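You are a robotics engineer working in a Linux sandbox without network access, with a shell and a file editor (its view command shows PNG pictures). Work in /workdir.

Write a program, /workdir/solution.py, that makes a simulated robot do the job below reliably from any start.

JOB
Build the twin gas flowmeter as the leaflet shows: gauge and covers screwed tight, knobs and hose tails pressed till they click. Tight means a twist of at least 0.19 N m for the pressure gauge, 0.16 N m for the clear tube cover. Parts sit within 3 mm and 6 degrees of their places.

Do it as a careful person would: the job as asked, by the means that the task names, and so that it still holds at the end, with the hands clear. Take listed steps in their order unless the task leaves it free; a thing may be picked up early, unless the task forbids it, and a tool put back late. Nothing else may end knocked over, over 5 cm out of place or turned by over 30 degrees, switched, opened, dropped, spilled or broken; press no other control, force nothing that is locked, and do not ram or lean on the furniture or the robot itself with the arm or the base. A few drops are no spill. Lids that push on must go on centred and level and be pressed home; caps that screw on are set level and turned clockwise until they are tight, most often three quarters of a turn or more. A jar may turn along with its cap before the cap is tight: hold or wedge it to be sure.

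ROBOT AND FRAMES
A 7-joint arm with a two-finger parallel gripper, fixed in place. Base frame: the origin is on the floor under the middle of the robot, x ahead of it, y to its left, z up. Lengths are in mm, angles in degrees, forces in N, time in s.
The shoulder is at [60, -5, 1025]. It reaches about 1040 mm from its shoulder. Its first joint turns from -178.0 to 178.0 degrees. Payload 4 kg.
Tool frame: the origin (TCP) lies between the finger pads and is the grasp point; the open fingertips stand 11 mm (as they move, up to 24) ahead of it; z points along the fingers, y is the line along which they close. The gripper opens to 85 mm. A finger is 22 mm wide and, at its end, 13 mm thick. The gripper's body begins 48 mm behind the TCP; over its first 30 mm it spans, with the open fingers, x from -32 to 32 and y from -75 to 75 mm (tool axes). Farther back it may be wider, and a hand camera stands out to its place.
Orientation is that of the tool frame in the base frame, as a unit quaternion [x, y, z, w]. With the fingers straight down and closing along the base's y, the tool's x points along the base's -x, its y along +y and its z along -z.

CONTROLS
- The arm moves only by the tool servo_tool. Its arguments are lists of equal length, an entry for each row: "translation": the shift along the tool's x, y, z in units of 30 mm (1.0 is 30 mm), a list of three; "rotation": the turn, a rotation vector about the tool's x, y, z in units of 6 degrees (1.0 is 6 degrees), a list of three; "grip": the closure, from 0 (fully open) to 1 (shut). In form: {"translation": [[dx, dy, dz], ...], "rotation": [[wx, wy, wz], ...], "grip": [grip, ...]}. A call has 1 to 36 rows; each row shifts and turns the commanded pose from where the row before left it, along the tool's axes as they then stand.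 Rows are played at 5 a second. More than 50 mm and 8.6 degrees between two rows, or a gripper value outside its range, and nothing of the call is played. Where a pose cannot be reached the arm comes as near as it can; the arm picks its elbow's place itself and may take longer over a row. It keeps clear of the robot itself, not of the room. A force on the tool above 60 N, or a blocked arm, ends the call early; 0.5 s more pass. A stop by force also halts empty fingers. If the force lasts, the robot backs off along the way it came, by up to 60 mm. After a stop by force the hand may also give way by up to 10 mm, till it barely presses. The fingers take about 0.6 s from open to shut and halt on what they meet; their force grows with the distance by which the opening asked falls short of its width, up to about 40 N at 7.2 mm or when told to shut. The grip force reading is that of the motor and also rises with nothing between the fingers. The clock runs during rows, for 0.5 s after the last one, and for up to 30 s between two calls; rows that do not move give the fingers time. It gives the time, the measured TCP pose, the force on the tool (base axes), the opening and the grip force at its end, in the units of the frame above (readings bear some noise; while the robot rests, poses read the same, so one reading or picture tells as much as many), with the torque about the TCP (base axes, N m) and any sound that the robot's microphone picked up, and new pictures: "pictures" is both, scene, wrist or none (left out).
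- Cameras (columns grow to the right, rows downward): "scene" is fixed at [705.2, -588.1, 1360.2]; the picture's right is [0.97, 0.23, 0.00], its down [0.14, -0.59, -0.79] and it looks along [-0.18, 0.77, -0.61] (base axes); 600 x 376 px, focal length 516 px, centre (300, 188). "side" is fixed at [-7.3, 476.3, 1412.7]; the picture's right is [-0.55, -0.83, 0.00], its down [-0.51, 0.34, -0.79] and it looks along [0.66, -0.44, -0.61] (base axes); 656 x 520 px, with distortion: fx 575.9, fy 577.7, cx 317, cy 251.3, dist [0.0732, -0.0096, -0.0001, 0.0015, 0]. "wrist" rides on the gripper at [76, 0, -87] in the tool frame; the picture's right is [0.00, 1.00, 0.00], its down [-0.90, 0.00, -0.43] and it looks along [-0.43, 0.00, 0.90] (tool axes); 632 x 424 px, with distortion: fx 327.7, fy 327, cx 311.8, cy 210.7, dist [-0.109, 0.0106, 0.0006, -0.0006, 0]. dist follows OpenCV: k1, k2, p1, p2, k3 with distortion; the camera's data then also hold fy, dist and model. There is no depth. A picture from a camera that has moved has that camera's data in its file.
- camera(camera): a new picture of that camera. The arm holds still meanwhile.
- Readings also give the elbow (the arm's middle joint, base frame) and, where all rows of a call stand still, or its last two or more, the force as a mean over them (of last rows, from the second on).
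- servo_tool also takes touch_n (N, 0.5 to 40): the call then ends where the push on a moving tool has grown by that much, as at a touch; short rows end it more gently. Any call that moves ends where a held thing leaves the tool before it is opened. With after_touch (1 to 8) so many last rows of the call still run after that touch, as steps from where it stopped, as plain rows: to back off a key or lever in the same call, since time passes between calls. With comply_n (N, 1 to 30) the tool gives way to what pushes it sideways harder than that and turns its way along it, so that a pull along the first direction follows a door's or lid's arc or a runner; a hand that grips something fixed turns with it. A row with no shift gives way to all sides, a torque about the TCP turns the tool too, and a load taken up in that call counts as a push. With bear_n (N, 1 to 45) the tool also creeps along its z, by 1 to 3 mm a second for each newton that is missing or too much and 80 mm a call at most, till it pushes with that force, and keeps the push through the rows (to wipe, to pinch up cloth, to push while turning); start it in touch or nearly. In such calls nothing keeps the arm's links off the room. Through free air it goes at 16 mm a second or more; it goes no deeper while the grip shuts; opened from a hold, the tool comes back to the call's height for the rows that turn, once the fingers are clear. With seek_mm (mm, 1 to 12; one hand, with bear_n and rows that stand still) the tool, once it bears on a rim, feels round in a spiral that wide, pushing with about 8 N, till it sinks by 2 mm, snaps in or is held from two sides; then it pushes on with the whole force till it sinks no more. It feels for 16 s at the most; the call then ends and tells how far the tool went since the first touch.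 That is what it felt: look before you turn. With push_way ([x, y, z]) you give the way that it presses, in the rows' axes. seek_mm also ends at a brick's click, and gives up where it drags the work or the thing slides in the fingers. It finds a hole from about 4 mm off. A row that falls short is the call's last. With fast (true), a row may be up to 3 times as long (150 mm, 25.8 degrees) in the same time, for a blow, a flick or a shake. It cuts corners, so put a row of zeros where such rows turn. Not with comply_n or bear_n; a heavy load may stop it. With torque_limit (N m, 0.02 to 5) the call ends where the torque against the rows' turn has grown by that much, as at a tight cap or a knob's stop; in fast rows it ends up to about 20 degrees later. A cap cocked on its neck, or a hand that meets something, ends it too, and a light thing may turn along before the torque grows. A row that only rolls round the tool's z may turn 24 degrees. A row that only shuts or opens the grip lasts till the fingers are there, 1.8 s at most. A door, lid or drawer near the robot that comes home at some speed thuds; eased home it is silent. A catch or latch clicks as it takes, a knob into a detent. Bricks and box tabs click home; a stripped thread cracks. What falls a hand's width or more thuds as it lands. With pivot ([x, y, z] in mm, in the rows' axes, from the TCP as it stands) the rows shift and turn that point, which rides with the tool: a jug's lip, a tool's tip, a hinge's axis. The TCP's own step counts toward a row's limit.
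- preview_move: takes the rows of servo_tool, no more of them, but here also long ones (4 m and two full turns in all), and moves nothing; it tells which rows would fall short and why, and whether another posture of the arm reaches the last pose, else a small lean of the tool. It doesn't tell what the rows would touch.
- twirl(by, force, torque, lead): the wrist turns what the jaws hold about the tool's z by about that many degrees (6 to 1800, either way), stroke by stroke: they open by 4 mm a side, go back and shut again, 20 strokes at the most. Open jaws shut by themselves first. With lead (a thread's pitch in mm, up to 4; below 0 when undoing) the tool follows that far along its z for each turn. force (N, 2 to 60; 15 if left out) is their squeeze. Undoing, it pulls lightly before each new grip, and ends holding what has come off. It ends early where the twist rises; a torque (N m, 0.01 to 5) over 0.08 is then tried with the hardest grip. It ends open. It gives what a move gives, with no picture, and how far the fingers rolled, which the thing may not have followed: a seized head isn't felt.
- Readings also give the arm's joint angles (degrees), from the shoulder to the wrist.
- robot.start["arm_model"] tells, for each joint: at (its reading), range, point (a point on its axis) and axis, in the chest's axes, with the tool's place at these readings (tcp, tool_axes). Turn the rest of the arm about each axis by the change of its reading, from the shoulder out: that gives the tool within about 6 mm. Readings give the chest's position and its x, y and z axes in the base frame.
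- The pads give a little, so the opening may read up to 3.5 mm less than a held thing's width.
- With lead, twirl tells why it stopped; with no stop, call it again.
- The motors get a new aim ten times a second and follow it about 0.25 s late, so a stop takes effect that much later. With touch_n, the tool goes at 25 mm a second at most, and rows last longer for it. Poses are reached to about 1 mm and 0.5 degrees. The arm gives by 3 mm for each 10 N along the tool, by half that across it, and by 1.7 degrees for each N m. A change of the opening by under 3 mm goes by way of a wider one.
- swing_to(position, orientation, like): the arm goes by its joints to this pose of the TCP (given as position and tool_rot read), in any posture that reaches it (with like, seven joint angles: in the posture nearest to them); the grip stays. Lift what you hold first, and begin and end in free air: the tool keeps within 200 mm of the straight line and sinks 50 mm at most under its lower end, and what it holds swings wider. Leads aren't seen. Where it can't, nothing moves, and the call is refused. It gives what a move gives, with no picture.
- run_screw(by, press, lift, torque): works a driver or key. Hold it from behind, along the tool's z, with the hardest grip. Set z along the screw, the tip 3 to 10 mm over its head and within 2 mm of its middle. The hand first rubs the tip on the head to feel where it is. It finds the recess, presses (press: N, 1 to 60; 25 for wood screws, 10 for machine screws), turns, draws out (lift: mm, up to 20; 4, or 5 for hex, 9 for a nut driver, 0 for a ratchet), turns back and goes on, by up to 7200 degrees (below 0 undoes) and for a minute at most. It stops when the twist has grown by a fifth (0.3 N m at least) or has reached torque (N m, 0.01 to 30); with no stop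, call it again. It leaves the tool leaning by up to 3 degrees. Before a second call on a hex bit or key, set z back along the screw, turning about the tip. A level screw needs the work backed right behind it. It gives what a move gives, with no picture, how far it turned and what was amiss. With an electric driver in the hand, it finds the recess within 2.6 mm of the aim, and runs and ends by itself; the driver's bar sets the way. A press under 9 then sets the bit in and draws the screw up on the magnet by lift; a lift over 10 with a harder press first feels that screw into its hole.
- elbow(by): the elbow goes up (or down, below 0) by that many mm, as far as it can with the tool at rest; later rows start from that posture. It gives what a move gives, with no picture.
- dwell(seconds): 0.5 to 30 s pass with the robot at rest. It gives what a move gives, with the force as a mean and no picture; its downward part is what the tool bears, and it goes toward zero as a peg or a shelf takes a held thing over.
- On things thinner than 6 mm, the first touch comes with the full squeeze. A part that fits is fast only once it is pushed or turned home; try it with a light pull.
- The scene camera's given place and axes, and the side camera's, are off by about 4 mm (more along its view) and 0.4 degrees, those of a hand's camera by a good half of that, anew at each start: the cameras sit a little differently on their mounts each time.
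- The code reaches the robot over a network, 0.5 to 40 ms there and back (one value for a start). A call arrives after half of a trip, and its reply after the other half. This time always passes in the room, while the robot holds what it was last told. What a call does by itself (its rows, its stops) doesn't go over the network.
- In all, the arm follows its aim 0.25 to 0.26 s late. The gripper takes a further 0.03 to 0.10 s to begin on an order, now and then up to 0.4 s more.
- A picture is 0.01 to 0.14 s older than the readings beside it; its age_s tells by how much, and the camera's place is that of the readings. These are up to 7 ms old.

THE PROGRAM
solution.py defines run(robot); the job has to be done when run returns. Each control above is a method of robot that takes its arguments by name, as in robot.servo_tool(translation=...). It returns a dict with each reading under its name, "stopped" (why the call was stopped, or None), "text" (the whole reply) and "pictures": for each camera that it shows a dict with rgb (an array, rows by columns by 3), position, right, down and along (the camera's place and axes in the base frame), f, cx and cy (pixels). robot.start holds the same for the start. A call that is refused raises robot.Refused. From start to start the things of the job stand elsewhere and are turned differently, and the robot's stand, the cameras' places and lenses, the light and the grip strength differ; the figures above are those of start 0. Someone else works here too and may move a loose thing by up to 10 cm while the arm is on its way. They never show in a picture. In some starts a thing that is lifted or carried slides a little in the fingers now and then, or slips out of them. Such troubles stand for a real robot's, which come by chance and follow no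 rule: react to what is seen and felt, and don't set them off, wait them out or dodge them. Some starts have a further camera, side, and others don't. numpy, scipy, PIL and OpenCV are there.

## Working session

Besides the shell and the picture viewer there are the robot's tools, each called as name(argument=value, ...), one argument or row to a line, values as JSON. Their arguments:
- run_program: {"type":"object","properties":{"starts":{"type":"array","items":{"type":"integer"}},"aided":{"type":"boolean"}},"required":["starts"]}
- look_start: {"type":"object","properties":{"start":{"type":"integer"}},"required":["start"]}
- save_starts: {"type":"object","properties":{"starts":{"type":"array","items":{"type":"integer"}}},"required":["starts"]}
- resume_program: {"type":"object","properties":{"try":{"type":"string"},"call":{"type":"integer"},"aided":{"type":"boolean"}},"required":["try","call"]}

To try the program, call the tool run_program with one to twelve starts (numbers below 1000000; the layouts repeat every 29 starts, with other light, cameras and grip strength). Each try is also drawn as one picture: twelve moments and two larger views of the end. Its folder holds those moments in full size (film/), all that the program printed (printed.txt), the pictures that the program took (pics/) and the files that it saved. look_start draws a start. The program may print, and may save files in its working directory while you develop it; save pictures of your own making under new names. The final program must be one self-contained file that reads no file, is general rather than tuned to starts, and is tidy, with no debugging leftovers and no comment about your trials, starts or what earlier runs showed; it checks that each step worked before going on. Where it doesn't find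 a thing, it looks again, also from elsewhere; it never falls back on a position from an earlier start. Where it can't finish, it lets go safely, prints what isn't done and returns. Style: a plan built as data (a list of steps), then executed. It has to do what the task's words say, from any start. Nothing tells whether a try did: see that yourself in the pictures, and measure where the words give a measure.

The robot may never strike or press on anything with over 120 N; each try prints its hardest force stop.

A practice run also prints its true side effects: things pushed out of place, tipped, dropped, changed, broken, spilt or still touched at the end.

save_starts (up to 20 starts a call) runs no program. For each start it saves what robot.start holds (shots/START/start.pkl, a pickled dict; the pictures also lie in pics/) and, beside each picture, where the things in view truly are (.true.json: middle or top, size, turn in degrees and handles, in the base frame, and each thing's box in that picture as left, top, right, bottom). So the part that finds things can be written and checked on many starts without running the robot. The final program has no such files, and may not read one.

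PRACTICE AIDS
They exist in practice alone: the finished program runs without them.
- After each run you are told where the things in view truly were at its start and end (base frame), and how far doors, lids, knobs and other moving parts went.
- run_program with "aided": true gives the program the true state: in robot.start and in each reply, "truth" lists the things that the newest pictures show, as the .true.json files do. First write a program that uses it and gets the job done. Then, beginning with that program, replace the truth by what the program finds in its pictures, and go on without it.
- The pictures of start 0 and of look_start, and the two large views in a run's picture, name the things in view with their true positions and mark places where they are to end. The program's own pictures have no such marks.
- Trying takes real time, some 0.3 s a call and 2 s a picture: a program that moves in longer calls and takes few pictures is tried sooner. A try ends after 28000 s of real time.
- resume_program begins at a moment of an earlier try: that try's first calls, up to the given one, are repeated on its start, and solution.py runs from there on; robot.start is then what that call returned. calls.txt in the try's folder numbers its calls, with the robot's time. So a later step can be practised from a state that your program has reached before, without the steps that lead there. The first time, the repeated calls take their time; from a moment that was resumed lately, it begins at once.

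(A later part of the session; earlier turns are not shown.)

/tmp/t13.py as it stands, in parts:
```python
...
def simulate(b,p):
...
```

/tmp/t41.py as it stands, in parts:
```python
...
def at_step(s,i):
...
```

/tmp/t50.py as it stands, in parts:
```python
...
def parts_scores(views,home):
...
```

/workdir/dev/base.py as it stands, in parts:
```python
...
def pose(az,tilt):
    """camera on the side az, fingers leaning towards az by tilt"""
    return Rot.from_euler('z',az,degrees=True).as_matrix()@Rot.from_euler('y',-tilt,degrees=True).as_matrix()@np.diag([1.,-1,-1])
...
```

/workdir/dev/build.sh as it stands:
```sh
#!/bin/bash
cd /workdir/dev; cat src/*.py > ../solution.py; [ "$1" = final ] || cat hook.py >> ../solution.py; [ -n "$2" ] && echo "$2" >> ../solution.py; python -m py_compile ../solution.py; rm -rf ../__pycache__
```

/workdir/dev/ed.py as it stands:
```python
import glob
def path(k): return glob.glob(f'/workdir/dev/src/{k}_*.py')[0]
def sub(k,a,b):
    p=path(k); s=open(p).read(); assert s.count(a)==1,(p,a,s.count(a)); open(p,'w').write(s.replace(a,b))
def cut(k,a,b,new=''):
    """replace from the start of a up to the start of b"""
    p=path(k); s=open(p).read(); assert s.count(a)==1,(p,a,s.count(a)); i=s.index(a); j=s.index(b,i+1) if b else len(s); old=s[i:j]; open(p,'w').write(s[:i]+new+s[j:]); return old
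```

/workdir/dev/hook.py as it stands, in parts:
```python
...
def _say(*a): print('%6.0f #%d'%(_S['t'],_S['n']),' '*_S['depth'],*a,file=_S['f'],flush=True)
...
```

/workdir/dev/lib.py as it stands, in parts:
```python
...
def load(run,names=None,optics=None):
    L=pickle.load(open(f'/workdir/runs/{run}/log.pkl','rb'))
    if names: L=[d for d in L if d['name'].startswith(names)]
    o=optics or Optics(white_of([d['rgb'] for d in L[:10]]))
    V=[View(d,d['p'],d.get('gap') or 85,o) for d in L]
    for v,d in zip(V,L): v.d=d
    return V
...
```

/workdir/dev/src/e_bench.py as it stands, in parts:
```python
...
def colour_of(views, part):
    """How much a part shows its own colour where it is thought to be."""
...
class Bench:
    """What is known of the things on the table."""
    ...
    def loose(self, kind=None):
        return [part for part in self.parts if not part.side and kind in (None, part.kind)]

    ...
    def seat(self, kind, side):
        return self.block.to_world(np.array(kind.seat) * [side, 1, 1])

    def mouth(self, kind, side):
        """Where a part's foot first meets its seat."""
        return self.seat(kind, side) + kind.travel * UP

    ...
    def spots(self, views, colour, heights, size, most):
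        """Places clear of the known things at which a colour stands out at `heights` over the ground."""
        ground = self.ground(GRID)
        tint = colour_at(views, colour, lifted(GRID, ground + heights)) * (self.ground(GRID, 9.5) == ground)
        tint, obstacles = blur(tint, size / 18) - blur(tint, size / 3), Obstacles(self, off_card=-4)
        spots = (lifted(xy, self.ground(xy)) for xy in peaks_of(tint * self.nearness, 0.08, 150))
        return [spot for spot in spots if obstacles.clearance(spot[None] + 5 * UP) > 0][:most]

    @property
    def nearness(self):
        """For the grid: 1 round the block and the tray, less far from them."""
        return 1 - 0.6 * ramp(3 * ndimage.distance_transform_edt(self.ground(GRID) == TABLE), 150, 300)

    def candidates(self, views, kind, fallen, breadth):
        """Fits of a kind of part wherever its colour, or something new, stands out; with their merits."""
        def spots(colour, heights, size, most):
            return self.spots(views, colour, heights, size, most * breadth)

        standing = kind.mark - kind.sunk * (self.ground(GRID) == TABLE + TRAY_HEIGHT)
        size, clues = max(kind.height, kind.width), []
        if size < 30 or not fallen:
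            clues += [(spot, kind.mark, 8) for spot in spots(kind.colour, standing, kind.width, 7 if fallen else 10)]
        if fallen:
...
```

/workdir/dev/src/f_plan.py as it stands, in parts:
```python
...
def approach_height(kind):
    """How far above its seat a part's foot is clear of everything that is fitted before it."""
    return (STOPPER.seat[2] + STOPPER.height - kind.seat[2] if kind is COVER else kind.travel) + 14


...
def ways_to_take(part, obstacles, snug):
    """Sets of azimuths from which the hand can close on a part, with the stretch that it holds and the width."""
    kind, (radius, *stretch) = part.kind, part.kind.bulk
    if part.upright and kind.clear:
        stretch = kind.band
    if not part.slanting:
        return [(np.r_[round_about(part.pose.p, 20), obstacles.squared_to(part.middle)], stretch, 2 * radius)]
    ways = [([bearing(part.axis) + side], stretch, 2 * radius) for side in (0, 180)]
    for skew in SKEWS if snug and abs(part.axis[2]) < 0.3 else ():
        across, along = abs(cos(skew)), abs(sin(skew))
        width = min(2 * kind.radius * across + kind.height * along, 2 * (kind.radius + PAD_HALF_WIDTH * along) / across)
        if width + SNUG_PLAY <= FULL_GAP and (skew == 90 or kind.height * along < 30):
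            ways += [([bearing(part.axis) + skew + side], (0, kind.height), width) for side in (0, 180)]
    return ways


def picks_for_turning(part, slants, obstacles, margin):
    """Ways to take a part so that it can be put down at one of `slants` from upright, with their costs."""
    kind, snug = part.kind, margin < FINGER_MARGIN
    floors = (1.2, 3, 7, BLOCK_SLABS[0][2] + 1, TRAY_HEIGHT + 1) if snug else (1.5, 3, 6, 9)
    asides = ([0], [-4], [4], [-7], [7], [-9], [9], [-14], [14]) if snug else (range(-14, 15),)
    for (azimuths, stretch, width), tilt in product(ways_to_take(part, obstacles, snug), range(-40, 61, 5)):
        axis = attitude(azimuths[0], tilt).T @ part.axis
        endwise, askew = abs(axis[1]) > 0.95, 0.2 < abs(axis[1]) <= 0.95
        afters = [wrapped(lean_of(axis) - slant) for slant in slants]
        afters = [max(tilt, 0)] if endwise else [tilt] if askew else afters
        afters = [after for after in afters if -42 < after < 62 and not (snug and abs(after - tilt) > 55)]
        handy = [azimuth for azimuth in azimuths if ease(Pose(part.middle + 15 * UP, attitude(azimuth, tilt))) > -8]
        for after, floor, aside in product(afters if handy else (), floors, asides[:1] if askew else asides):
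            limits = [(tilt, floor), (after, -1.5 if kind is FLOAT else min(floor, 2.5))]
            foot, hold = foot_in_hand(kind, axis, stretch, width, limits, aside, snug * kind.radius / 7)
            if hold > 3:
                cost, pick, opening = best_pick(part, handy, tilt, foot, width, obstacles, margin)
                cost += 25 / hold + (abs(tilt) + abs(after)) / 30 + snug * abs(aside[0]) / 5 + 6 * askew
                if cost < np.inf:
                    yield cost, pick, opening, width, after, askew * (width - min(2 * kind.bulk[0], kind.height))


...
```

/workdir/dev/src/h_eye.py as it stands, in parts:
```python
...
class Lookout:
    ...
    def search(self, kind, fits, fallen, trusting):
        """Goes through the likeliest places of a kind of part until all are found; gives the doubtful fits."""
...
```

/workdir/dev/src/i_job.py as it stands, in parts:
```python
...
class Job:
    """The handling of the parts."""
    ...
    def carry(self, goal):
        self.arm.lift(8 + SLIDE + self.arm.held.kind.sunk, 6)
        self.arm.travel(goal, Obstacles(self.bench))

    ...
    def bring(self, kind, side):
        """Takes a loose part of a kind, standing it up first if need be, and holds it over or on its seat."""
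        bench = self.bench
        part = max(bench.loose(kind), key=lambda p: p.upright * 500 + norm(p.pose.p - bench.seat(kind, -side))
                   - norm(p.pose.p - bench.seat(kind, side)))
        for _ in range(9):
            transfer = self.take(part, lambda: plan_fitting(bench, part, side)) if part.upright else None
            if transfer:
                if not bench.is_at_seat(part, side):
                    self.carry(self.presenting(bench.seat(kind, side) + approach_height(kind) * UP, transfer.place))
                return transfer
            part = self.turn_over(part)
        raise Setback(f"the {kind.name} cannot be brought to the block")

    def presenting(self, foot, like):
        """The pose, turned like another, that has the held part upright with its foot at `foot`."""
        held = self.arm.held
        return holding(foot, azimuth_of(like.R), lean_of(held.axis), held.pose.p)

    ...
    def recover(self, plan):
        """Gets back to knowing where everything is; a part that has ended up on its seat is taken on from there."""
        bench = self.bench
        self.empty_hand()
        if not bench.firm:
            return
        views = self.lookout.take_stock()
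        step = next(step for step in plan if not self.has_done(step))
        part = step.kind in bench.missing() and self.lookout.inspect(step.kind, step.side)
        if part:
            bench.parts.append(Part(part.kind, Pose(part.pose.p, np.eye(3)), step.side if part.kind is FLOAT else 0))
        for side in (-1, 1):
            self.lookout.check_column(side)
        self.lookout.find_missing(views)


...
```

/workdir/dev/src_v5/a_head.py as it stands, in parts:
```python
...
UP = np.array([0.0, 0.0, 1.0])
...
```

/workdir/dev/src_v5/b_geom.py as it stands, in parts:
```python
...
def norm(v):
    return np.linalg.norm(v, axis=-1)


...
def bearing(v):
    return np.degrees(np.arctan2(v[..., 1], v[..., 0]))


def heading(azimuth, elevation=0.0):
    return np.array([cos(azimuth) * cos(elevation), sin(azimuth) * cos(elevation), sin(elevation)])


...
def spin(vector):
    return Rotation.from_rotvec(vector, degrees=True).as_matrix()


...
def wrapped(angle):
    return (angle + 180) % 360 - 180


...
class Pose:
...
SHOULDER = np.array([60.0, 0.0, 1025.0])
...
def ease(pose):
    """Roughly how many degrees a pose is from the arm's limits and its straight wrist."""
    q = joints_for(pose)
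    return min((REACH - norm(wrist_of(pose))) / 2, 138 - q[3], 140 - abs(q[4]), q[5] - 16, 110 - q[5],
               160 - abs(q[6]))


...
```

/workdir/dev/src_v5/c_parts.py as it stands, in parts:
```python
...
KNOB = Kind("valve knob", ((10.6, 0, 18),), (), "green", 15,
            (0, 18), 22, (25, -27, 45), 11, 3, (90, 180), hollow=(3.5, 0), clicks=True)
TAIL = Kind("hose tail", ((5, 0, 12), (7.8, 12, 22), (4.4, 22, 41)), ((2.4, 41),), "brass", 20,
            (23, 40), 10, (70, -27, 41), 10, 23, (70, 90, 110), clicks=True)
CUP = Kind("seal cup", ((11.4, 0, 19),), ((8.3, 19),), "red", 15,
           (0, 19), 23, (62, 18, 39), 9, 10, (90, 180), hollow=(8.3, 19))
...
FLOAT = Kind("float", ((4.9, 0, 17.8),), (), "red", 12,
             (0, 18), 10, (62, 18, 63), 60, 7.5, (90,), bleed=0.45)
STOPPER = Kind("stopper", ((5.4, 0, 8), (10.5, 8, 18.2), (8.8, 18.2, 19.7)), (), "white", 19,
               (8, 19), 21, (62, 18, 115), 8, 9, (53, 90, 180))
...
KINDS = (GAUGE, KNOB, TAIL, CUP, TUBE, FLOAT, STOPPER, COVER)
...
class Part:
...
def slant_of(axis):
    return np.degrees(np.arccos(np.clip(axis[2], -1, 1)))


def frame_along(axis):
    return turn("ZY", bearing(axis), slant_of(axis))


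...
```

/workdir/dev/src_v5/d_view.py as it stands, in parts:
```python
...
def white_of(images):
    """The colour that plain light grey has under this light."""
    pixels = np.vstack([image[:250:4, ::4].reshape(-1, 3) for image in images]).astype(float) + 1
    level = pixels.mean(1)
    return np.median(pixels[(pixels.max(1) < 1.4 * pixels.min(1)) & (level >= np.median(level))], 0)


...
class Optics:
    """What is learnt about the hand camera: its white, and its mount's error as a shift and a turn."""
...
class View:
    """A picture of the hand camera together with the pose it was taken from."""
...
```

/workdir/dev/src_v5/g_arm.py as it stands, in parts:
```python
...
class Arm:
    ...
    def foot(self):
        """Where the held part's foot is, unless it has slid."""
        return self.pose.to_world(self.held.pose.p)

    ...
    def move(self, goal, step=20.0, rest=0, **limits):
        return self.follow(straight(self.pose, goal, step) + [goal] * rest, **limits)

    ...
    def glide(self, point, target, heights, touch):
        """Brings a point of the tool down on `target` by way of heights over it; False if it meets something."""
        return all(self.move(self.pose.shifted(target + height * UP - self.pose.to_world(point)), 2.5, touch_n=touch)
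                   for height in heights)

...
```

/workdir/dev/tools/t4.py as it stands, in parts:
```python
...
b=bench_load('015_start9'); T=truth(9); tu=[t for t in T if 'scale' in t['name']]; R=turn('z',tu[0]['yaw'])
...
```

View /workdir/v/a.png

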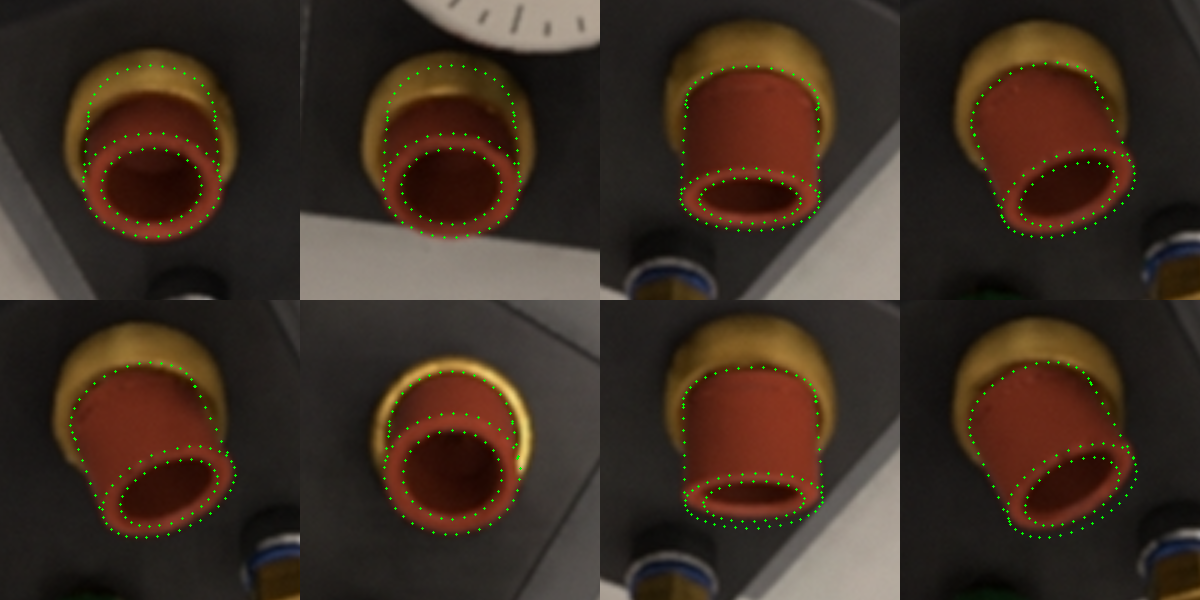

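```bash
cd /workdir/dev; cat > /tmp/t51.py <<'EOF'
from t50 import *
import collections
K={k.name.split()[-1]:k for k in KINDS}; res=collections.defaultdict(list)
for f in sorted(glob.glob('/workdir/runs/%s_start*/log.pkl'%sys.argv[1])):
    run=f.split('/')[-2]; L=pickle.load(open(f,'rb')); w=white_of([d['rgb'] for d in L[:7]])
    for l in open(f[:-3]+'txt'):
        m=re.search(r'#(\d+) +inspect (\w+) (-?1) => (\S+)',l)
        if not m: continue
        n,kind,side=int(m[1]),K[m[2]],int(m[3])
        if kind.height>=45 or kind is FLOAT: continue
        D=[d for d in L if d['n']<=n][-2:]; o=Optics(w,D[-1]['mount']); V=[View(d,d['p'],d['gap'],o) for d in D]
        home=Part(kind,Pose(Bench(Pose(*D[-1]['block'])).seat(kind,side),np.eye(3)))
        p,fit,c,g=parts_scores(V,home)
        if slant_of(c.axis)>6: res[kind.name,m[4]=='None'].append((round(g-max(fit,.28),2),round(fit,2),round(slant_of(c.axis)),round(float(colour_of(V,c)),2),run,n))
for k,v in sorted(res.items()): print(k,len(v),[tuple(float(x) if not isinstance(x,(str,int)) else x for x in r) for r in sorted(v)[::-1][:3]])
EOF
(PYTHONPATH=$PYTHONPATH:/tmp timeout 560 python /tmp/t51.py '02[468]' > /tmp/o1.txt 2>&1 & PYTHONPATH=$PYTHONPATH:/tmp timeout 560 python /tmp/t51.py '02[123]' > /tmp/o2.txt 2>&1; wait); cat /tmp/o1.txt /tmp/o2.txt
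```

```text
('hose tail', False) 66 [(-0.13, 0.36, 11, 0.99, '026_start218', 305), (-0.13, 0.33, 11, 1.0, '026_start216', 298), (-0.16, 0.34, 11, 1.0, '024_start210', 340)]
('pressure gauge', False) 31 [(-0.04, 0.63, 7, 0.74, '026_start215', 228), (-0.04, 0.58, 7, 0.87, '024_start204', 187), (-0.05, 0.52, 8, 0.2, '024_start205', 165)]
('seal cup', False) 66 [(-0.05, 0.45, 35, 1.0, '028_start230', 381), (-0.06, 0.52, 32, 1.0, '028_start230', 348), (-0.08, 0.57, 17, 1.0, '026_start217', 386)]
('seal cup', True) 1 [(-0.06, 0.08, 30, 0.12, '026_start224', 373)]
('stopper', False) 22 [(-0.02, 0.43, 8, 0.87, '024_start209', 756), (-0.05, 0.51, 7, 0.3, '026_start225', 574), (-0.07, 0.49, 8, 0.42, '026_start224', 623)]
('stopper', True) 7 [(-0.16, 0.09, 31, 0.22, '028_start232', 601), (-0.17, 0.06, 10, 0.22, '024_start210', 836), (-0.18, 0.06, 32, 0.15, '024_start210', 1252)]
('valve knob', False) 63 [(-0.2, 0.56, 11, 1.0, '026_start216', 199), (-0.26, 0.6, 8, 1.0, '026_start225', 217), (-0.26, 0.59, 12, 1.0, '028_start226', 201)]
('valve knob', True) 5 [(-0.16, 0.05, 25, 0.0, '024_start205', 209), (-0.17, 0.08, 32, 0.0, '028_start231', 225), (-0.18, 0.06, 24, 0.0, '024_start209', 231)]
('hose tail', False) 50 [(-0.12, 0.36, 19, 1.0, '021_start94', 368), (-0.19, 0.42, 11, 1.0, '021_start88', 290), (-0.19, 0.38, 10, 0.9, '023_start137', 268)]
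('hose tail', True) 13 [(-0.06, 0.09, 31, 0.0, '022_start118', 310), (-0.07, 0.17, 25, 0.05, '023_start139', 393), (-0.08, 0.09, 32, 0.0, '022_start116', 322)]
('pressure gauge', False) 27 [(-0.04, 0.57, 8, 0.85, '021_start107', 150), (-0.05, 0.57, 7, 0.76, '022_start133', 238), (-0.05, 0.57, 6, 0.9, '021_start112', 226)]
('pressure gauge', True) 6 [(-0.22, -0.01, 17, 1.03, '022_start119', 385), (-0.23, 0.02, 33, 0.66, '022_start131', 127), (-0.23, 0.0, 22, 1.17, '022_start119', 302)]
('seal cup', False) 48 [(-0.1, 0.59, 19, 1.0, '021_start94', 442), (-0.11, 0.56, 23, 1.0, '021_start97', 341), (-0.13, 0.59, 35, 1.0, '021_start92', 357)]
('seal cup', True) 8 [(0.03, 0.06, 35, 0.08, '023_start137', 467), (-0.01, 0.09, 31, 0.23, '022_start116', 511), (-0.05, 0.16, 33, 0.15, '023_start119', 530)]
('stopper', False) 12 [(-0.05, 0.5, 6, 0.77, '022_start133', 855), (-0.11, 0.64, 6, 0.74, '023_start131', 710), (-0.12, 0.72, 9, 0.49, '022_start124', 783)]
('stopper', True) 13 [(-0.13, 0.13, 26, 0.58, '023_start129', 756), (-0.16, 0.08, 16, 0.2, '022_start133', 741), (-0.17, 0.08, 9, 0.24, '023_start129', 901)]
('valve knob', False) 53 [(-0.25, 0.58, 19, 1.0, '022_start133', 301), (-0.26, 0.59, 15, 1.0, '021_start94', 293), (-0.26, 0.58, 14, 1.0, '021_start103', 309)]
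('valve knob', True) 8 [(-0.14, 0.08, 31, 0.0, '022_start129', 414), (-0.16, 0.12, 15, 0.0, '022_start129', 339), (-0.16, 0.05, 31, 0.0, '023_start131', 252)]
```

```bash
cd /workdir/dev; cat > /tmp/e3.py <<'EOF'
import sys; sys.path.insert(0,'/workdir/dev')
from ed import *
sub('i','''        part = max(bench.loose(kind), key=lambda p: p.upright * 500 + norm(p.pose.p - bench.seat(kind, -side))
                   - norm(p.pose.p - bench.seat(kind, side)))
''','''        seat, twin = bench.seat(kind, side), bench.seat(kind, -side)
        part = max(bench.loose(kind), key=lambda p: (norm((p.middle - seat)[:2]) < 2 * kind.radius, p.upright,
                                                     norm(p.pose.p - twin) - norm(p.pose.p - seat)))
''')
sub('i','''self.carry(self.presenting(bench.seat(kind, side) + approach_height(kind) * UP, transfer.place))''',
 '''self.carry(self.presenting(seat + approach_height(kind) * UP, transfer.place))''')
sub('i','''            bench.parts.append(Part(part.kind, Pose(part.pose.p, np.eye(3)), step.side if part.kind is FLOAT else 0))
''','''            pose = Pose(part.pose.p, np.eye(3)) if part.upright else part.pose
            bench.parts.append(Part(part.kind, pose, step.side if part.kind is FLOAT else 0))
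''')
EOF
python /tmp/e3.py; grep -n "def simulate" -A32 /tmp/t4.py /tmp/t13.py | head -60
```

```text
/tmp/t13.py:4:def simulate(b,p):
/tmp/t13.py-5-    o=[]
/tmp/t13.py-6-    for n in range(9):
/tmp/t13.py-7-        if p.upright and (plan_fitting(b,p,1) or plan_fitting(b,p,-1)): return ' '.join(o+['OK'])
/tmp/t13.py-8-        for i,(sl,snug) in enumerate(TURNINGS):
/tmp/t13.py-9-            tr=plan_turning(b,p,sl,snug)
/tmp/t13.py-10-            if tr: break
/tmp/t13.py-11-        else:
/tmp/t13.py-12-            others=sorted([q for q in b.loose() if q is not p and norm(q.middle-p.middle)<130],key=lambda q:norm((q.middle-p.middle)[:2])-q.kind.height/2)[:3]
/tmp/t13.py-13-            if others and plan_turning(b,p,*TURNINGS[-1],without=others): b.parts.remove(others[0]); o.append('room'); continue
/tmp/t13.py-14-            push=plan_nudge(b,p)
/tmp/t13.py-15-            if push: o.append('[nudge %s %.0f]'%(f(push[0]),norm(push[2]))); p.pose=p.pose.shifted(push[2]); continue
/tmp/t13.py-16-            tr=plan_turning(b,p,ANY_SLANT,BRUSHING_MARGIN); i=3
/tmp/t13.py-17-            if not tr: return ' '.join(o+['FAIL ways=%d'%len(list(ways_out(b,p)))])
/tmp/t13.py-18-        q=p.gripped(tr.pick).carried(tr.place); p.pose=resting(p.kind,q.axis,q.middle[:2],TABLE,p.kind.height/2)
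/tmp/t13.py-19-        o.append('[%d %s>%s w%.0f+%.0f s%.0f%s]'%(i,f(tr.pick),f(tr.place),tr.width,tr.opening-tr.width,slant_of(q.axis),' drop%.1f'%(q.bottom-TABLE) if q.bottom>TABLE+.3 else ''))
/tmp/t13.py-20-    return ' '.join(o+['LOOP'])
/tmp/t13.py-21-if __name__=='__main__':
/tmp/t13.py-22-  for s,n,c,p,R in pickle.load(open('/tmp/fallen.pkl','rb'))[int(sys.argv[1])::2]:
/tmp/t13.py-23-    b=bench_load('014_start%d'%s); part=Part(K[n],Pose(p,R)); t0=time.time()
/tmp/t13.py-24-    if s==3 or part.upright: continue
/tmp/t13.py-25-    b.parts=[q for q in b.parts if q.kind is not part.kind and norm((q.middle-part.middle)[:2])>q.kind.radius+part.kind.radius]+[part]
/tmp/t13.py-26-    print(s,n[-5:],'%.0f'%slant_of(part.axis),'room %.0f'%Obstacles(b,[part]).clearance(part.surface(),False),simulate(b,part),'%.0fs'%(time.time()-t0),flush=True)
```

```bash
cd /workdir/dev; cat > /tmp/t52.py <<'EOF'
from t41 import *
for seed in eval(sys.argv[1]):
    rng=np.random.default_rng(seed); s=int(rng.integers(29)); i=int(rng.choice([5,6,5,6,5,6,1,2,3,4,11,12])); b,p,st=at_step(s,i)
    if p is None: continue
    axis=heading(rng.uniform(0,360),90-rng.uniform(9,28 if p.kind is CUP else 16)); p.pose=Pose(b.mouth(p.kind,st.side)-rng.uniform(2,5)*axis,frame_along(axis)); t0=time.time()
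    print(seed,'L%d'%s,p.kind.name[-5:],'s%.0f az%.0f r%.0f'%(slant_of(axis),wrapped(bearing(axis)-bearing(p.middle-SHOULDER)),norm((p.middle-SHOULDER)[:2])),re.sub(r'\[[-\d. ]*\]','',simulate(b,p))[:150],'%.0fs'%(time.time()-t0),flush=True)
EOF
(timeout 500 python /tmp/t52.py "range(0,22)" > /tmp/o1.txt 2>&1 & timeout 500 python /tmp/t52.py "range(22,44)" > /tmp/o2.txt 2>&1; wait); cat /tmp/o1.txt /tmp/o2.txt
```

```text
0 L24  knob s9 az96 r726 [nudge az-37 t15 30] [nudge az24 t15 60] [nudge az-21 t15 30] [nudge az23 t30 30] [nudge az-3 t15 30] [nudge az23 t30 30] [nudge az-3 t15 30] [nudge a 111s
1 L13  knob s10 az-28 r693 [0 az-28 t0>az0 t10 w21+13 s0] OK 2s
2 L24 l cup s24 az104 r769 FAIL ways=3 2s
3 L23 l cup s24 az75 r680 [0 az75 t-5>az0 t19 w23+13 s0] OK 1s
4 L21 opper s16 az-177 r590 [0 az3 t0>az-30 t-16 w21+13 s0] OK 1s
5 L19  tail s13 az-68 r610 [0 az-68 t-10>az0 t3 w16+13 s0] OK 2s
6 L12  knob s12 az129 r639 [0 az-52 t0>az0 t-12 w21+13 s0] OK 2s
7 L27  knob s14 az-43 r678 [0 az-43 t5>az0 t19 w21+7 s0] OK 2s
8 L20 l cup s15 az-15 r560 [0 az-15 t5>az45 t20 w23+13 s0] OK 1s
9 L12 opper s13 az104 r665 [0 az-76 t10>az90 t-3 w21+13 s0] OK 1s
10 L22 opper s15 az76 r713 [0 az77 t20>az-61 t35 w21+13 s0] OK 1s
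11 L3 l cup s20 az169 r750 [0 az-11 t15>az30 t-5 w23+13 s0] OK 1s
12 L17 l cup s13 az-25 r602 [0 az-25 t0>az-90 t13 w23+13 s0] OK 2s
13 L25 opper s15 az-54 r892 [nudge az22 t45 130] [0 az-59 t45>az77 t60 w21+13 s0 drop0.5] OK 1s
14 L4  tail s14 az133 r639 [0 az-47 t0>az15 t-14 w16+13 s0] OK 1s
15 L27  tail s11 az-79 r624 [0 az-79 t-10>az0 t1 w16+13 s0] OK 2s
16 L15  knob s10 az145 r686 [0 az-35 t5>az0 t-5 w21+13 s0] OK 1s
17 L21 opper s13 az61 r707 [0 az61 t20>az-61 t33 w21+13 s0] OK 1s
18 L25 l cup s14 az-103 r891 FAIL ways=1 0s
19 L17 l cup s14 az-32 r602 [0 az-32 t0>az-90 t14 w23+13 s0] OK 2s
20 L25 l cup s11 az162 r769 [0 az-18 t20>az0 t9 w23+13 s0] OK 2s
21 L8  tail s14 az-142 r523 [0 az38 t0>az15 t-14 w16+13 s0] OK 2s
22 L22 l cup s11 az73 r589 [0 az73 t-5>az-0 t6 w23+13 s0] OK 2s
23 L1  tail s10 az-135 r801 [0 az45 t35>az45 t25 w16+13 s0] OK 1s
24 L11 l cup s20 az138 r663 [0 az-42 t0>az-60 t-20 w23+13 s0] OK 2s
25 L14 l cup s13 az-8 r671 [0 az-8 t0>az45 t13 w23+13 s0] OK 1s
26 L24 l cup s10 az81 r770 FAIL ways=2 1s
27 L0  tail s10 az110 r644 [0 az-69 t0>az-135 t-10 w16+13 s0] OK 2s
28 L19 opper s14 az-49 r719 [0 az-49 t20>az-76 t34 w21+13 s0] OK 1s
29 L27 l cup s19 az168 r664 [0 az-12 t0>az-30 t-19 w23+13 s0] OK 1s
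30 L3 l cup s11 az136 r682 [0 az-44 t10>az0 t-1 w23+13 s0] OK 2s
31 L15 opper s14 az19 r654 [0 az19 t0>az-75 t14 w21+13 s0] OK 1s
32 L25 l cup s16 az-157 r768 [0 az23 t20>az0 t4 w23+7 s0] OK 2s
33 L25 l cup s26 az-159 r767 [0 az21 t20>az0 t-6 w23+13 s0] OK 2s
34 L1 l cup s14 az-49 r817 [1 az-50 t35>az-134 t-41 w23+13 s90] [0 az-134 t-30>az46 t60 w23+13 s0] OK 2s
35 L2 l cup s27 az147 r614 [2 az-33 t0>az-104 t-27 w23+13 s0] OK 10s
36 L11 l cup s26 az136 r539 [0 az-44 t5>az-59 t-21 w23+13 s0] OK 2s
37 L4  tail s9 az-126 r519 [0 az54 t0>az0 t-9 w16+13 s0] OK 2s
38 L7 l cup s23 az78 r842 FAIL ways=0 0s
39 L28  knob s10 az-172 r619 [0 az8 t5>az0 t-5 w21+13 s0] OK 1s
40 L16  tail s16 az-105 r831 [nudge az-43 t45 30] [nudge az-22 t30 50] [nudge az-23 t30 30] [nudge az3 t15 30] [nudge az-23 t30 30] [nudge az3 t15 30] [nudge az-23 t30 30] [nudge  41s
41 L19 opper s10 az-82 r652 [0 az-82 t0>az-60 t10 w21+13 s0] OK 1s
42 L2  tail s15 az143 r477 [0 az-37 t0>az105 t-15 w16+13 s0] OK 2s
43 L14  knob s9 az13 r683 [0 az13 t5>az-75 t14 w21+13 s0] OK 1s
```

```bash
cd /workdir/dev; cat > /tmp/e4.py <<'EOF'
import sys; sys.path.insert(0,'/workdir/dev')
from ed import *
sub('c','''    @property
    def bottom(self):''','''    @property
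    def cocked(self):
        """Whether it leans only so far that the fingers can square it from any side."""
        return 0.85 < self.axis[2] <= 0.99

    @property
    def bottom(self):''')
sub('f','''    ways = [([bearing(part.axis) + side], stretch, 2 * radius) for side in (0, 180)]
    for skew''','''    ways = [([bearing(part.axis) + side], stretch, 2 * radius) for side in range(0, 360, 30 if part.cocked else 180)]
    for skew''')
sub('f','''[tilt] if askew else afters''','''[tilt] if askew and not part.cocked else afters''')
EOF
python /tmp/e4.py; awk 'length>120' src/*.py; (timeout 560 python /tmp/t52.py "[0,2,13,18,26,34,35,38,40]+list(range(44,52))" > /tmp/o1.txt 2>&1 & timeout 560 python /tmp/t52.py "range(52,72)" > /tmp/o2.txt 2>&1; wait); cat /tmp/o1.txt /tmp/o2.txt
```

```text
0 L24  knob s9 az96 r726 [0 az-23 t15>az0 t10 w21+13 s0 drop1.4] OK 5s
2 L24 l cup s24 az104 r769 [0 az-16 t20>az0 t7 w23+13 s0] OK 3s
13 L25 opper s15 az-54 r892 [0 az-24 t45>az76 t58 w21+13 s0] OK 1s
18 L25 l cup s14 az-103 r891 [0 az-13 t40>az-76 t40 w23+13 s0] OK 1s
26 L24 l cup s10 az81 r770 [0 az-9 t20>az-30 t20 w23+13 s0] OK 3s
34 L1 l cup s14 az-49 r817 [0 az11 t30>az45 t37 w23+13 s0] OK 2s
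35 L2 l cup s27 az147 r614 [2 az-33 t0>az-104 t-27 w23+13 s0] OK 23s
38 L7 l cup s23 az78 r842 [0 az-13 t30>az-60 t30 w23+13 s0] OK 2s
40 L16  tail s16 az-105 r831 [0 az46 t45>az-61 t31 w16+13 s0] OK 2s
44 L19 l cup s17 az94 r652 [0 az-56 t0>az0 t-15 w23+13 s0] OK 7s
45 L26  knob s14 az-171 r656 [0 az-21 t5>az0 t-7 w21+13 s0 drop1.4] OK 7s
46 L14 opper s11 az29 r597 [0 az-1 t-5>az-60 t4 w21+13 s0] OK 3s
47 L2  tail s12 az-110 r600 [0 az9 t0>az-90 t-6 w16+13 s0] OK 7s
48 L3 l cup s19 az-164 r681 [0 az-14 t15>az0 t-1 w23+13 s0] OK 7s
49 L1 l cup s16 az-150 r815 [0 az0 t25>az0 t11 w23+13 s0] OK 3s
50 L22  tail s13 az-54 r721 [0 az6 t10>az-45 t16 w16+13 s0] OK 4s
51 L11 opper s11 az103 r664 [0 az-17 t5>az0 t-0 w21+13 s0] OK 4s
52 L27  knob s13 az-160 r675 [0 az51 t5>az0 t-6 w21+13 s0 drop1.2] OK 7s
53 L21 l cup s15 az-98 r706 [0 az52 t15>az0 t2 w23+13 s0] OK 6s
54 L9 l cup s11 az171 r816 [0 az-39 t35>az-60 t26 w23+13 s0] OK 2s
55 L27  tail s11 az-50 r707 [0 az40 t10>az45 t10 w16+13 s0] OK 5s
56 L10  tail s16 az-8 r731 [0 az-8 t10>az30 t26 w16+13 s0] OK 3s
57 L1  tail s15 az162 r799 [0 az-18 t25>az0 t10 w16+13 s0] OK 2s
58 L14 l cup s14 az-51 r670 [0 az-21 t0>az45 t12 w23+13 s0] OK 7s
59 L22  knob s10 az-57 r675 [0 az-27 t5>az30 t14 w21+13 s0 drop0.9] OK 6s
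60 L5 l cup s10 az5 r713 [0 az35 t10>az30 t19 w23+13 s0] OK 5s
61 L12 l cup s22 az-81 r666 [0 az-81 t-5>az-30 t17 w23+13 s0] OK 7s
62 L12  knob s14 az-81 r665 [0 az69 t5>az0 t-8 w21+13 s0 drop1.4] OK 6s
63 L13  knob s10 az-12 r694 [0 az-12 t5>az-30 t15 w21+13 s0] OK 6s
64 L14 opper s9 az-179 r668 [0 az1 t5>az15 t-4 w21+13 s0] OK 4s
65 L5 l cup s16 az-179 r586 [0 az31 t0>az90 t-14 w23+13 s0] OK 9s
66 L27 opper s10 az-117 r735 [0 az3 t15>az-45 t10 w21+13 s0] OK 2s
67 L22 l cup s19 az47 r590 [0 az17 t0>az-45 t16 w23+13 s0] OK 8s
68 L14 l cup s22 az-62 r670 [0 az-62 t-5>az45 t17 w23+13 s0] OK 7s
69 L1  knob s15 az-175 r762 [0 az35 t15>az0 t2 w21+13 s0] OK 4s
70 L18 l cup s15 az-110 r634 [0 az-80 t0>az0 t13 w23+13 s0] OK 8s
71 L27 l cup s23 az-176 r733 [0 az4 t5>az-30 t-18 w23+13 s0] OK 4s
```

```bash
cd /workdir/dev; cat > cock.py <<'EOF'
import os as _os
_rng=np.random.default_rng(int.from_bytes(_os.urandom(4),'little'))
_todo=[CUP,CUP,[KNOB,TAIL,STOPPER][_rng.integers(3)]]
_enter=Job.enter; _seen=set()
def _cock(j,mouth,depth,forces):
    arm=j.arm; kind=arm.held.kind; key=(kind.name,tuple((mouth/20).round()))
    if kind in _todo and key not in _seen and arm.foot[2]>mouth[2]+8:
        _seen.add(key); _todo.remove(kind)
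        a=_rng.uniform(16,24)*(1 if _rng.random()<.5 else -1)*(1 if kind is CUP else .75)
        for sgn in (1,-1):
            S=spin(arm.pose.R[:,1]*a*sgn); f=arm.foot; goal=Pose(f+S@(arm.pose.p-f),S@arm.pose.R)
            if ease(goal)>0: break
        arm.move(goal); _say('COCKING',kind.name,a*sgn)
        arm.glide(arm.held.pose.p,mouth,(9,6,3,0,-3,-5),5)
        return
    return _enter(j,mouth,depth,forces)
Job.enter=_cock
EOF
./build.sh dev "$(cat cock.py)"
```

```text
(no output)
```

run_program(
  starts=[1,8,14,20,24,25],
  aided=true,
)

```text
start 1: the program ran to its end; ended at 1843 s after 946 calls; force stops 0; side effects: none; picture: runs/031_start1/film.png
truly, at the start (base frame, mm): gas block middle [815.0, 25.0, 768.0], turned -149.0 degrees; rubber seal cup middle [460.0, 344.0, 769.0], turned 61.0 degrees; scale tube middle [609.0, 450.0, 784.0], turned -49.0 degrees; red float middle [320.0, 311.0, 749.0], turned -161.0 degrees; white tube stopper middle [465.0, 216.0, 750.0], turned 144.0 degrees; rubber seal cup middle [473.0, 396.0, 769.0], turned -117.0 degrees; scale tube middle [652.0, 402.0, 784.0], turned -49.0 degrees; red float middle [450.0, 495.0, 749.0], turned -72.0 degrees; white tube stopper middle [649.0, 103.0, 750.0], turned -126.0 degrees; pressure gauge middle [490.0, 302.0, 776.0], turned -49.0 degrees; clear tube cover middle [622.0, 328.0, 811.0], turned 142.0 degrees; green valve knob middle [415.0, 378.0, 769.0], turned -49.0 degrees; brass hose tail middle [495.0, 164.0, 760.0], turned -141.0 degrees; clear tube cover middle [540.0, 387.0, 811.0], turned 29.0 degrees; green valve knob middle [530.0, 238.0, 769.0], turned 153.0 degrees; brass hose tail middle [363.0, 456.0, 760.0], turned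 -143.0 degrees
truly, at the end (base frame, mm): gas block middle [815.0, 24.0, 768.0], turned -149.0 degrees; rubber seal cup middle [769.0, -19.0, 788.0], turned 18.0 degrees; scale tube middle [768.0, -19.0, 823.0], turned -89.0 degrees; red float middle [768.0, -19.0, 812.0], turned -99.0 degrees; white tube stopper middle [768.0, -20.0, 865.0], turned -155.0 degrees; rubber seal cup middle [876.0, 45.0, 788.0], turned -93.0 degrees; scale tube middle [876.0, 44.0, 823.0], turned -19.0 degrees; red float middle [876.0, 45.0, 812.0], turned -59.0 degrees; white tube stopper middle [876.0, 44.0, 865.0], turned -74.0 degrees; pressure gauge middle [822.0, 13.0, 803.0], turned -134.0 degrees; clear tube cover middle [875.0, 45.0, 831.0], turned 130.0 degrees; green valve knob middle [820.0, 64.0, 795.0], turned -120.0 degrees; brass hose tail middle [739.0, 15.0, 802.0], turned -160.0 degrees; clear tube cover middle [769.0, -19.0, 831.0], turned -5.0 degrees; green valve knob middle [777.0, 38.0, 794.0], turned 59.0 degrees; brass hose tail middle [859.0, 87.0, 802.0], turned -133.0 degrees
seat the left seal cup: the fingers did not close on the seal cup
The flowmeter is built.

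start 8: the program ran to its end; ended at 2855 s after 1455 calls; force stops 0; side effects: fm stop1 on the floor; picture: runs/031_start8/film.png
truly, at the start (base frame, mm): gas block middle [650.0, 44.0, 768.0], turned -122.0 degrees; rubber seal cup middle [363.0, 451.0, 769.0], turned 25.0 degrees; scale tube middle [453.0, 446.0, 784.0], turned -48.0 degrees; red float middle [462.0, 188.0, 749.0], turned 126.0 degrees; white tube stopper middle [251.0, 479.0, 750.0], turned 68.0 degrees; rubber seal cup middle [400.0, 254.0, 769.0], turned -29.0 degrees; scale tube middle [496.0, 399.0, 784.0], turned -48.0 degrees; red float middle [644.0, 227.0, 749.0], turned -7.0 degrees; white tube stopper middle [582.0, 442.0, 750.0], turned -164.0 degrees; pressure gauge middle [336.0, 297.0, 776.0], turned -48.0 degrees; clear tube cover middle [405.0, 495.0, 811.0], turned -48.0 degrees; green valve knob middle [272.0, 404.0, 769.0], turned -73.0 degrees; brass hose tail middle [206.0, 312.0, 760.0], turned 147.0 degrees; clear tube cover middle [492.0, 306.0, 811.0], turned 150.0 degrees; green valve knob middle [313.0, 374.0, 769.0], turned -138.0 degrees; brass hose tail middle [727.0, 248.0, 760.0], turned 123.0 degrees
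truly, at the end (base frame, mm): gas block middle [651.0, 44.0, 768.0], turned -122.0 degrees; rubber seal cup middle [698.0, 82.0, 801.0], turned 5.0 degrees; scale tube middle [628.0, -15.0, 823.0], turned -142.0 degrees; red float middle [628.0, -16.0, 812.0], turned 137.0 degrees; white tube stopper middle [628.0, -16.0, 865.0], turned -2.0 degrees; rubber seal cup middle [628.0, -16.0, 788.0], turned -67.0 degrees; scale tube middle [697.0, 48.0, 791.0], turned 137.0 degrees; red float middle [698.0, -1.0, 745.0], turned 178.0 degrees; white tube stopper middle [516.0, -408.0, 11.0], turned 57.0 degrees; pressure gauge middle [662.0, 37.0, 803.0], turned -88.0 degrees; clear tube cover middle [625.0, 250.0, 791.0], turned -79.0 degrees; green valve knob middle [611.0, 40.0, 794.0], turned -131.0 degrees; brass hose tail middle [587.0, 2.0, 802.0], turned 83.0 degrees; clear tube cover middle [492.0, 306.0, 811.0], turned 150.0 degrees; green valve knob middle [637.0, 82.0, 794.0], turned 145.0 degrees; brass hose tail middle [661.0, 120.0, 802.0], turned 102.0 degrees
press the left hose tail till it clicks: the hose tail does not sit in its place
screw the left tube cover tight: the tube cover does not catch its thread
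screw the left tube cover tight: not in sight: scale tube, float, stopper
stand the left scale tube in its cup: not in sight: scale tube, float, stopper
stand the left scale tube in its cup: not in sight: scale tube, float, stopper
stand the left scale tube in its cup: not in sight: float, stopper
stand the left scale tube in its cup: not in sight: float, stopper
stand the left scale tube in its cup: not in sight: float, stopper
stand the left scale tube in its cup: not in sight: float, stopper
stand the left scale tube in its cup: not in sight: float, stopper
Not done: stand the left scale tube in its cup; drop the left float into its tube; put the stopper on the left tube; screw the left tube cover tight; screw the right tube cover tight

start 14: the program ran to its end; ended at 1608 s after 885 calls; force stops 0; side effects: none; picture: runs/031_start14/film.png
truly, at the start (base frame, mm): gas block middle [701.0, 30.0, 768.0], turned 57.0 degrees; rubber seal cup middle [459.0, 350.0, 769.0], turned -31.0 degrees; scale tube middle [551.0, 342.0, 784.0], turned -45.0 degrees; red float middle [539.0, 420.0, 749.0], turned -36.0 degrees; white tube stopper middle [448.0, 410.0, 750.0], turned -91.0 degrees; rubber seal cup middle [411.0, 304.0, 769.0], turned -86.0 degrees; scale tube middle [597.0, 297.0, 784.0], turned -45.0 degrees; red float middle [446.0, 108.0, 749.0], turned 8.0 degrees; white tube stopper middle [402.0, 431.0, 750.0], turned 100.0 degrees; pressure gauge middle [442.0, 187.0, 776.0], turned -45.0 degrees; clear tube cover middle [501.0, 388.0, 811.0], turned -45.0 degrees; green valve knob middle [462.0, 279.0, 769.0], turned -142.0 degrees; brass hose tail middle [635.0, 477.0, 760.0], turned 65.0 degrees; clear tube cover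 middle [601.0, 215.0, 811.0], turned -3.0 degrees; green valve knob middle [641.0, 260.0, 769.0], turned 149.0 degrees; brass hose tail middle [723.0, 240.0, 760.0], turned -141.0 degrees
truly, at the end (base frame, mm): gas block middle [701.0, 30.0, 768.0], turned 57.0 degrees; rubber seal cup middle [723.0, 89.0, 788.0], turned -78.0 degrees; scale tube middle [655.0, -15.0, 823.0], turned -51.0 degrees; red float middle [723.0, 89.0, 812.0], turned -70.0 degrees; white tube stopper middle [723.0, 89.0, 865.0], turned 140.0 degrees; rubber seal cup middle [656.0, -15.0, 788.0], turned -123.0 degrees; scale tube middle [723.0, 89.0, 823.0], turned -66.0 degrees; red float middle [656.0, -15.0, 812.0], turned 132.0 degrees; white tube stopper middle [656.0, -15.0, 865.0], turned 92.0 degrees; pressure gauge middle [690.0, 38.0, 803.0], turned -62.0 degrees; clear tube cover middle [724.0, 90.0, 831.0], turned -74.0 degrees; green valve knob middle [714.0, -8.0, 794.0], turned 153.0 degrees; brass hose tail middle [690.0, -46.0, 802.0], turned -29.0 degrees; clear tube cover middle [656.0, -15.0, 831.0], turned -21.0 degrees; green valve knob middle [741.0, 34.0, 794.0], turned 93.0 degrees; brass hose tail middle [766.0, 72.0, 802.0], turned -155.0 degrees
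press the left hose tail till it clicks: the hose tail does not sit in its place
The flowmeter is built.

start 20: the program ran to its end; ended at 1395 s after 796 calls; force stops 0; side effects: none; picture: runs/031_start20/film.png
truly, at the start (base frame, mm): gas block middle [670.0, 121.0, 768.0], turned -176.0 degrees; rubber seal cup middle [278.0, 340.0, 769.0], turned -63.0 degrees; scale tube middle [481.0, 413.0, 784.0], turned -45.0 degrees; red float middle [527.0, 202.0, 749.0], turned -129.0 degrees; white tube stopper middle [489.0, 511.0, 750.0], turned 46.0 degrees; rubber seal cup middle [506.0, 290.0, 769.0], turned 60.0 degrees; scale tube middle [526.0, 368.0, 784.0], turned -45.0 degrees; red float middle [327.0, 476.0, 749.0], turned -109.0 degrees; white tube stopper middle [403.0, 537.0, 750.0], turned -141.0 degrees; pressure gauge middle [371.0, 258.0, 776.0], turned -45.0 degrees; clear tube cover middle [569.0, 318.0, 811.0], turned 89.0 degrees; green valve knob middle [315.0, 365.0, 769.0], turned 31.0 degrees; brass hose tail middle [376.0, 114.0, 760.0], turned -132.0 degrees; clear tube cover middle [414.0, 216.0, 811.0], turned -57.0 degrees; green valve knob middle [399.0, 400.0, 769.0], turned 22.0 degrees; brass hose tail middle [508.0, 7.0, 760.0], turned 68.0 degrees
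truly, at the end (base frame, mm): gas block middle [670.0, 121.0, 768.0], turned -176.0 degrees; rubber seal cup middle [609.0, 103.0, 788.0], turned -109.0 degrees; scale tube middle [609.0, 102.0, 823.0], turned -79.0 degrees; red float middle [609.0, 103.0, 812.0], turned -76.0 degrees; white tube stopper middle [732.0, 113.0, 865.0], turned 6.0 degrees; rubber seal cup middle [733.0, 113.0, 788.0], turned 31.0 degrees; scale tube middle [732.0, 113.0, 823.0], turned -119.0 degrees; red float middle [732.0, 112.0, 812.0], turned -166.0 degrees; white tube stopper middle [609.0, 103.0, 865.0], turned 172.0 degrees; pressure gauge middle [671.0, 108.0, 803.0], turned 9.0 degrees; clear tube cover middle [733.0, 113.0, 831.0], turned 70.0 degrees; green valve knob middle [643.0, 151.0, 794.0], turned -50.0 degrees; brass hose tail middle [598.0, 147.0, 802.0], turned -137.0 degrees; clear tube cover middle [609.0, 103.0, 831.0], turned -71.0 degrees; green valve knob middle [693.0, 155.0, 794.0], turned 6.0 degrees; brass hose tail middle [738.0, 158.0, 802.0], turned 110.0 degrees
press the left hose tail till it clicks: the hose tail does not sit in its place
The flowmeter is built.

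start 24: the program ran to its end; ended at 1935 s after 1038 calls; force stops 0; side effects: none; picture: runs/031_start24/film.png
truly, at the start (base frame, mm): gas block middle [765.0, 41.0, 768.0], turned -6.0 degrees; rubber seal cup middle [568.0, 228.0, 769.0], turned 86.0 degrees; scale tube middle [530.0, 380.0, 784.0], turned -45.0 degrees; red float middle [550.0, 106.0, 749.0], turned -125.0 degrees; white tube stopper middle [320.0, 385.0, 750.0], turned -100.0 degrees; rubber seal cup middle [454.0, 183.0, 769.0], turned -45.0 degrees; scale tube middle [575.0, 335.0, 784.0], turned -45.0 degrees; red float middle [699.0, 237.0, 749.0], turned 1.0 degrees; white tube stopper middle [333.0, 168.0, 750.0], turned 130.0 degrees; pressure gauge middle [419.0, 226.0, 776.0], turned -45.0 degrees; clear tube cover middle [480.0, 427.0, 811.0], turned -45.0 degrees; green valve knob middle [463.0, 372.0, 769.0], turned 5.0 degrees; brass hose tail middle [583.0, 437.0, 760.0], turned -40.0 degrees; clear tube cover middle [522.0, 192.0, 811.0], turned -98.0 degrees; green valve knob middle [324.0, 299.0, 769.0], turned -85.0 degrees; brass hose tail middle [369.0, 437.0, 760.0], turned -4.0 degrees
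truly, at the end (base frame, mm): gas block middle [765.0, 41.0, 768.0], turned -6.0 degrees; rubber seal cup middle [829.0, 48.0, 788.0], turned 164.0 degrees; scale tube middle [704.0, 62.0, 823.0], turned -33.0 degrees; red float middle [705.0, 62.0, 812.0], turned -143.0 degrees; white tube stopper middle [828.0, 48.0, 865.0], turned -77.0 degrees; rubber seal cup middle [705.0, 62.0, 788.0], turned 14.0 degrees; scale tube middle [828.0, 49.0, 823.0], turned -120.0 degrees; red float middle [829.0, 49.0, 812.0], turned -55.0 degrees; white tube stopper middle [705.0, 62.0, 865.0], turned 105.0 degrees; pressure gauge middle [767.0, 55.0, 803.0], turned 25.0 degrees; clear tube cover middle [828.0, 48.0, 831.0], turned -45.0 degrees; green valve knob middle [787.0, 7.0, 794.0], turned -82.0 degrees; brass hose tail middle [832.0, 3.0, 802.0], turned -108.0 degrees; clear tube cover middle [705.0, 61.0, 831.0], turned -107.0 degrees; green valve knob middle [737.0, 13.0, 795.0], turned -111.0 degrees; brass hose tail middle [692.0, 18.0, 802.0], turned -56.0 degrees
seat the left seal cup: the seal cup does not sit in its place
seat the right seal cup: the seal cup does not sit in its place
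drop the right float into its tube: the float slipped out of the fingers
The flowmeter is built.

start 25: the program ran to its end; ended at 2382 s after 1297 calls; force stops 0; side effects: none; picture: runs/031_start25/film.png
truly, at the start (base frame, mm): gas block middle [892.0, 50.0, 768.0], turned 170.0 degrees; rubber seal cup middle [516.0, 283.0, 769.0], turned 136.0 degrees; scale tube middle [622.0, 334.0, 784.0], turned -48.0 degrees; red float middle [515.0, 446.0, 749.0], turned 142.0 degrees; white tube stopper middle [776.0, 297.0, 750.0], turned -171.0 degrees; rubber seal cup middle [679.0, 204.0, 769.0], turned -129.0 degrees; scale tube middle [664.0, 286.0, 784.0], turned -48.0 degrees; red float middle [457.0, 371.0, 749.0], turned 62.0 degrees; white tube stopper middle [709.0, -27.0, 750.0], turned -51.0 degrees; pressure gauge middle [504.0, 185.0, 776.0], turned -48.0 degrees; clear tube cover middle [574.0, 382.0, 811.0], turned -48.0 degrees; green valve knob middle [632.0, 226.0, 769.0], turned -116.0 degrees; brass hose tail middle [435.0, 395.0, 760.0], turned 6.0 degrees; clear tube cover middle [570.0, 296.0, 811.0], turned 52.0 degrees; green valve knob middle [595.0, 145.0, 769.0], turned -103.0 degrees; brass hose tail middle [430.0, 147.0, 760.0], turned -6.0 degrees
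truly, at the end (base frame, mm): gas block middle [892.0, 50.0, 768.0], turned 170.0 degrees; rubber seal cup middle [829.0, 47.0, 788.0], turned -144.0 degrees; scale tube middle [829.0, 47.0, 823.0], turned -120.0 degrees; red float middle [952.0, 25.0, 812.0], turned 162.0 degrees; white tube stopper middle [952.0, 26.0, 865.0], turned -147.0 degrees; rubber seal cup middle [952.0, 26.0, 788.0], turned -159.0 degrees; scale tube middle [952.0, 25.0, 823.0], turned -117.0 degrees; red float middle [829.0, 46.0, 812.0], turned 122.0 degrees; white tube stopper middle [829.0, 47.0, 865.0], turned 0.0 degrees; pressure gauge middle [890.0, 37.0, 803.0], turned -5.0 degrees; clear tube cover middle [951.0, 26.0, 831.0], turned -131.0 degrees; green valve knob middle [922.0, 77.0, 795.0], turned -166.0 degrees; brass hose tail middle [967.0, 69.0, 802.0], turned -111.0 degrees; clear tube cover middle [829.0, 47.0, 831.0], turned 85.0 degrees; green valve knob middle [873.0, 85.0, 794.0], turned 118.0 degrees; brass hose tail middle [829.0, 93.0, 802.0], turned 80.0 degrees
seat the left seal cup: the seal cup does not sit in its place
seat the right seal cup: the seal cup does not sit in its place
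The flowmeter is built.
```

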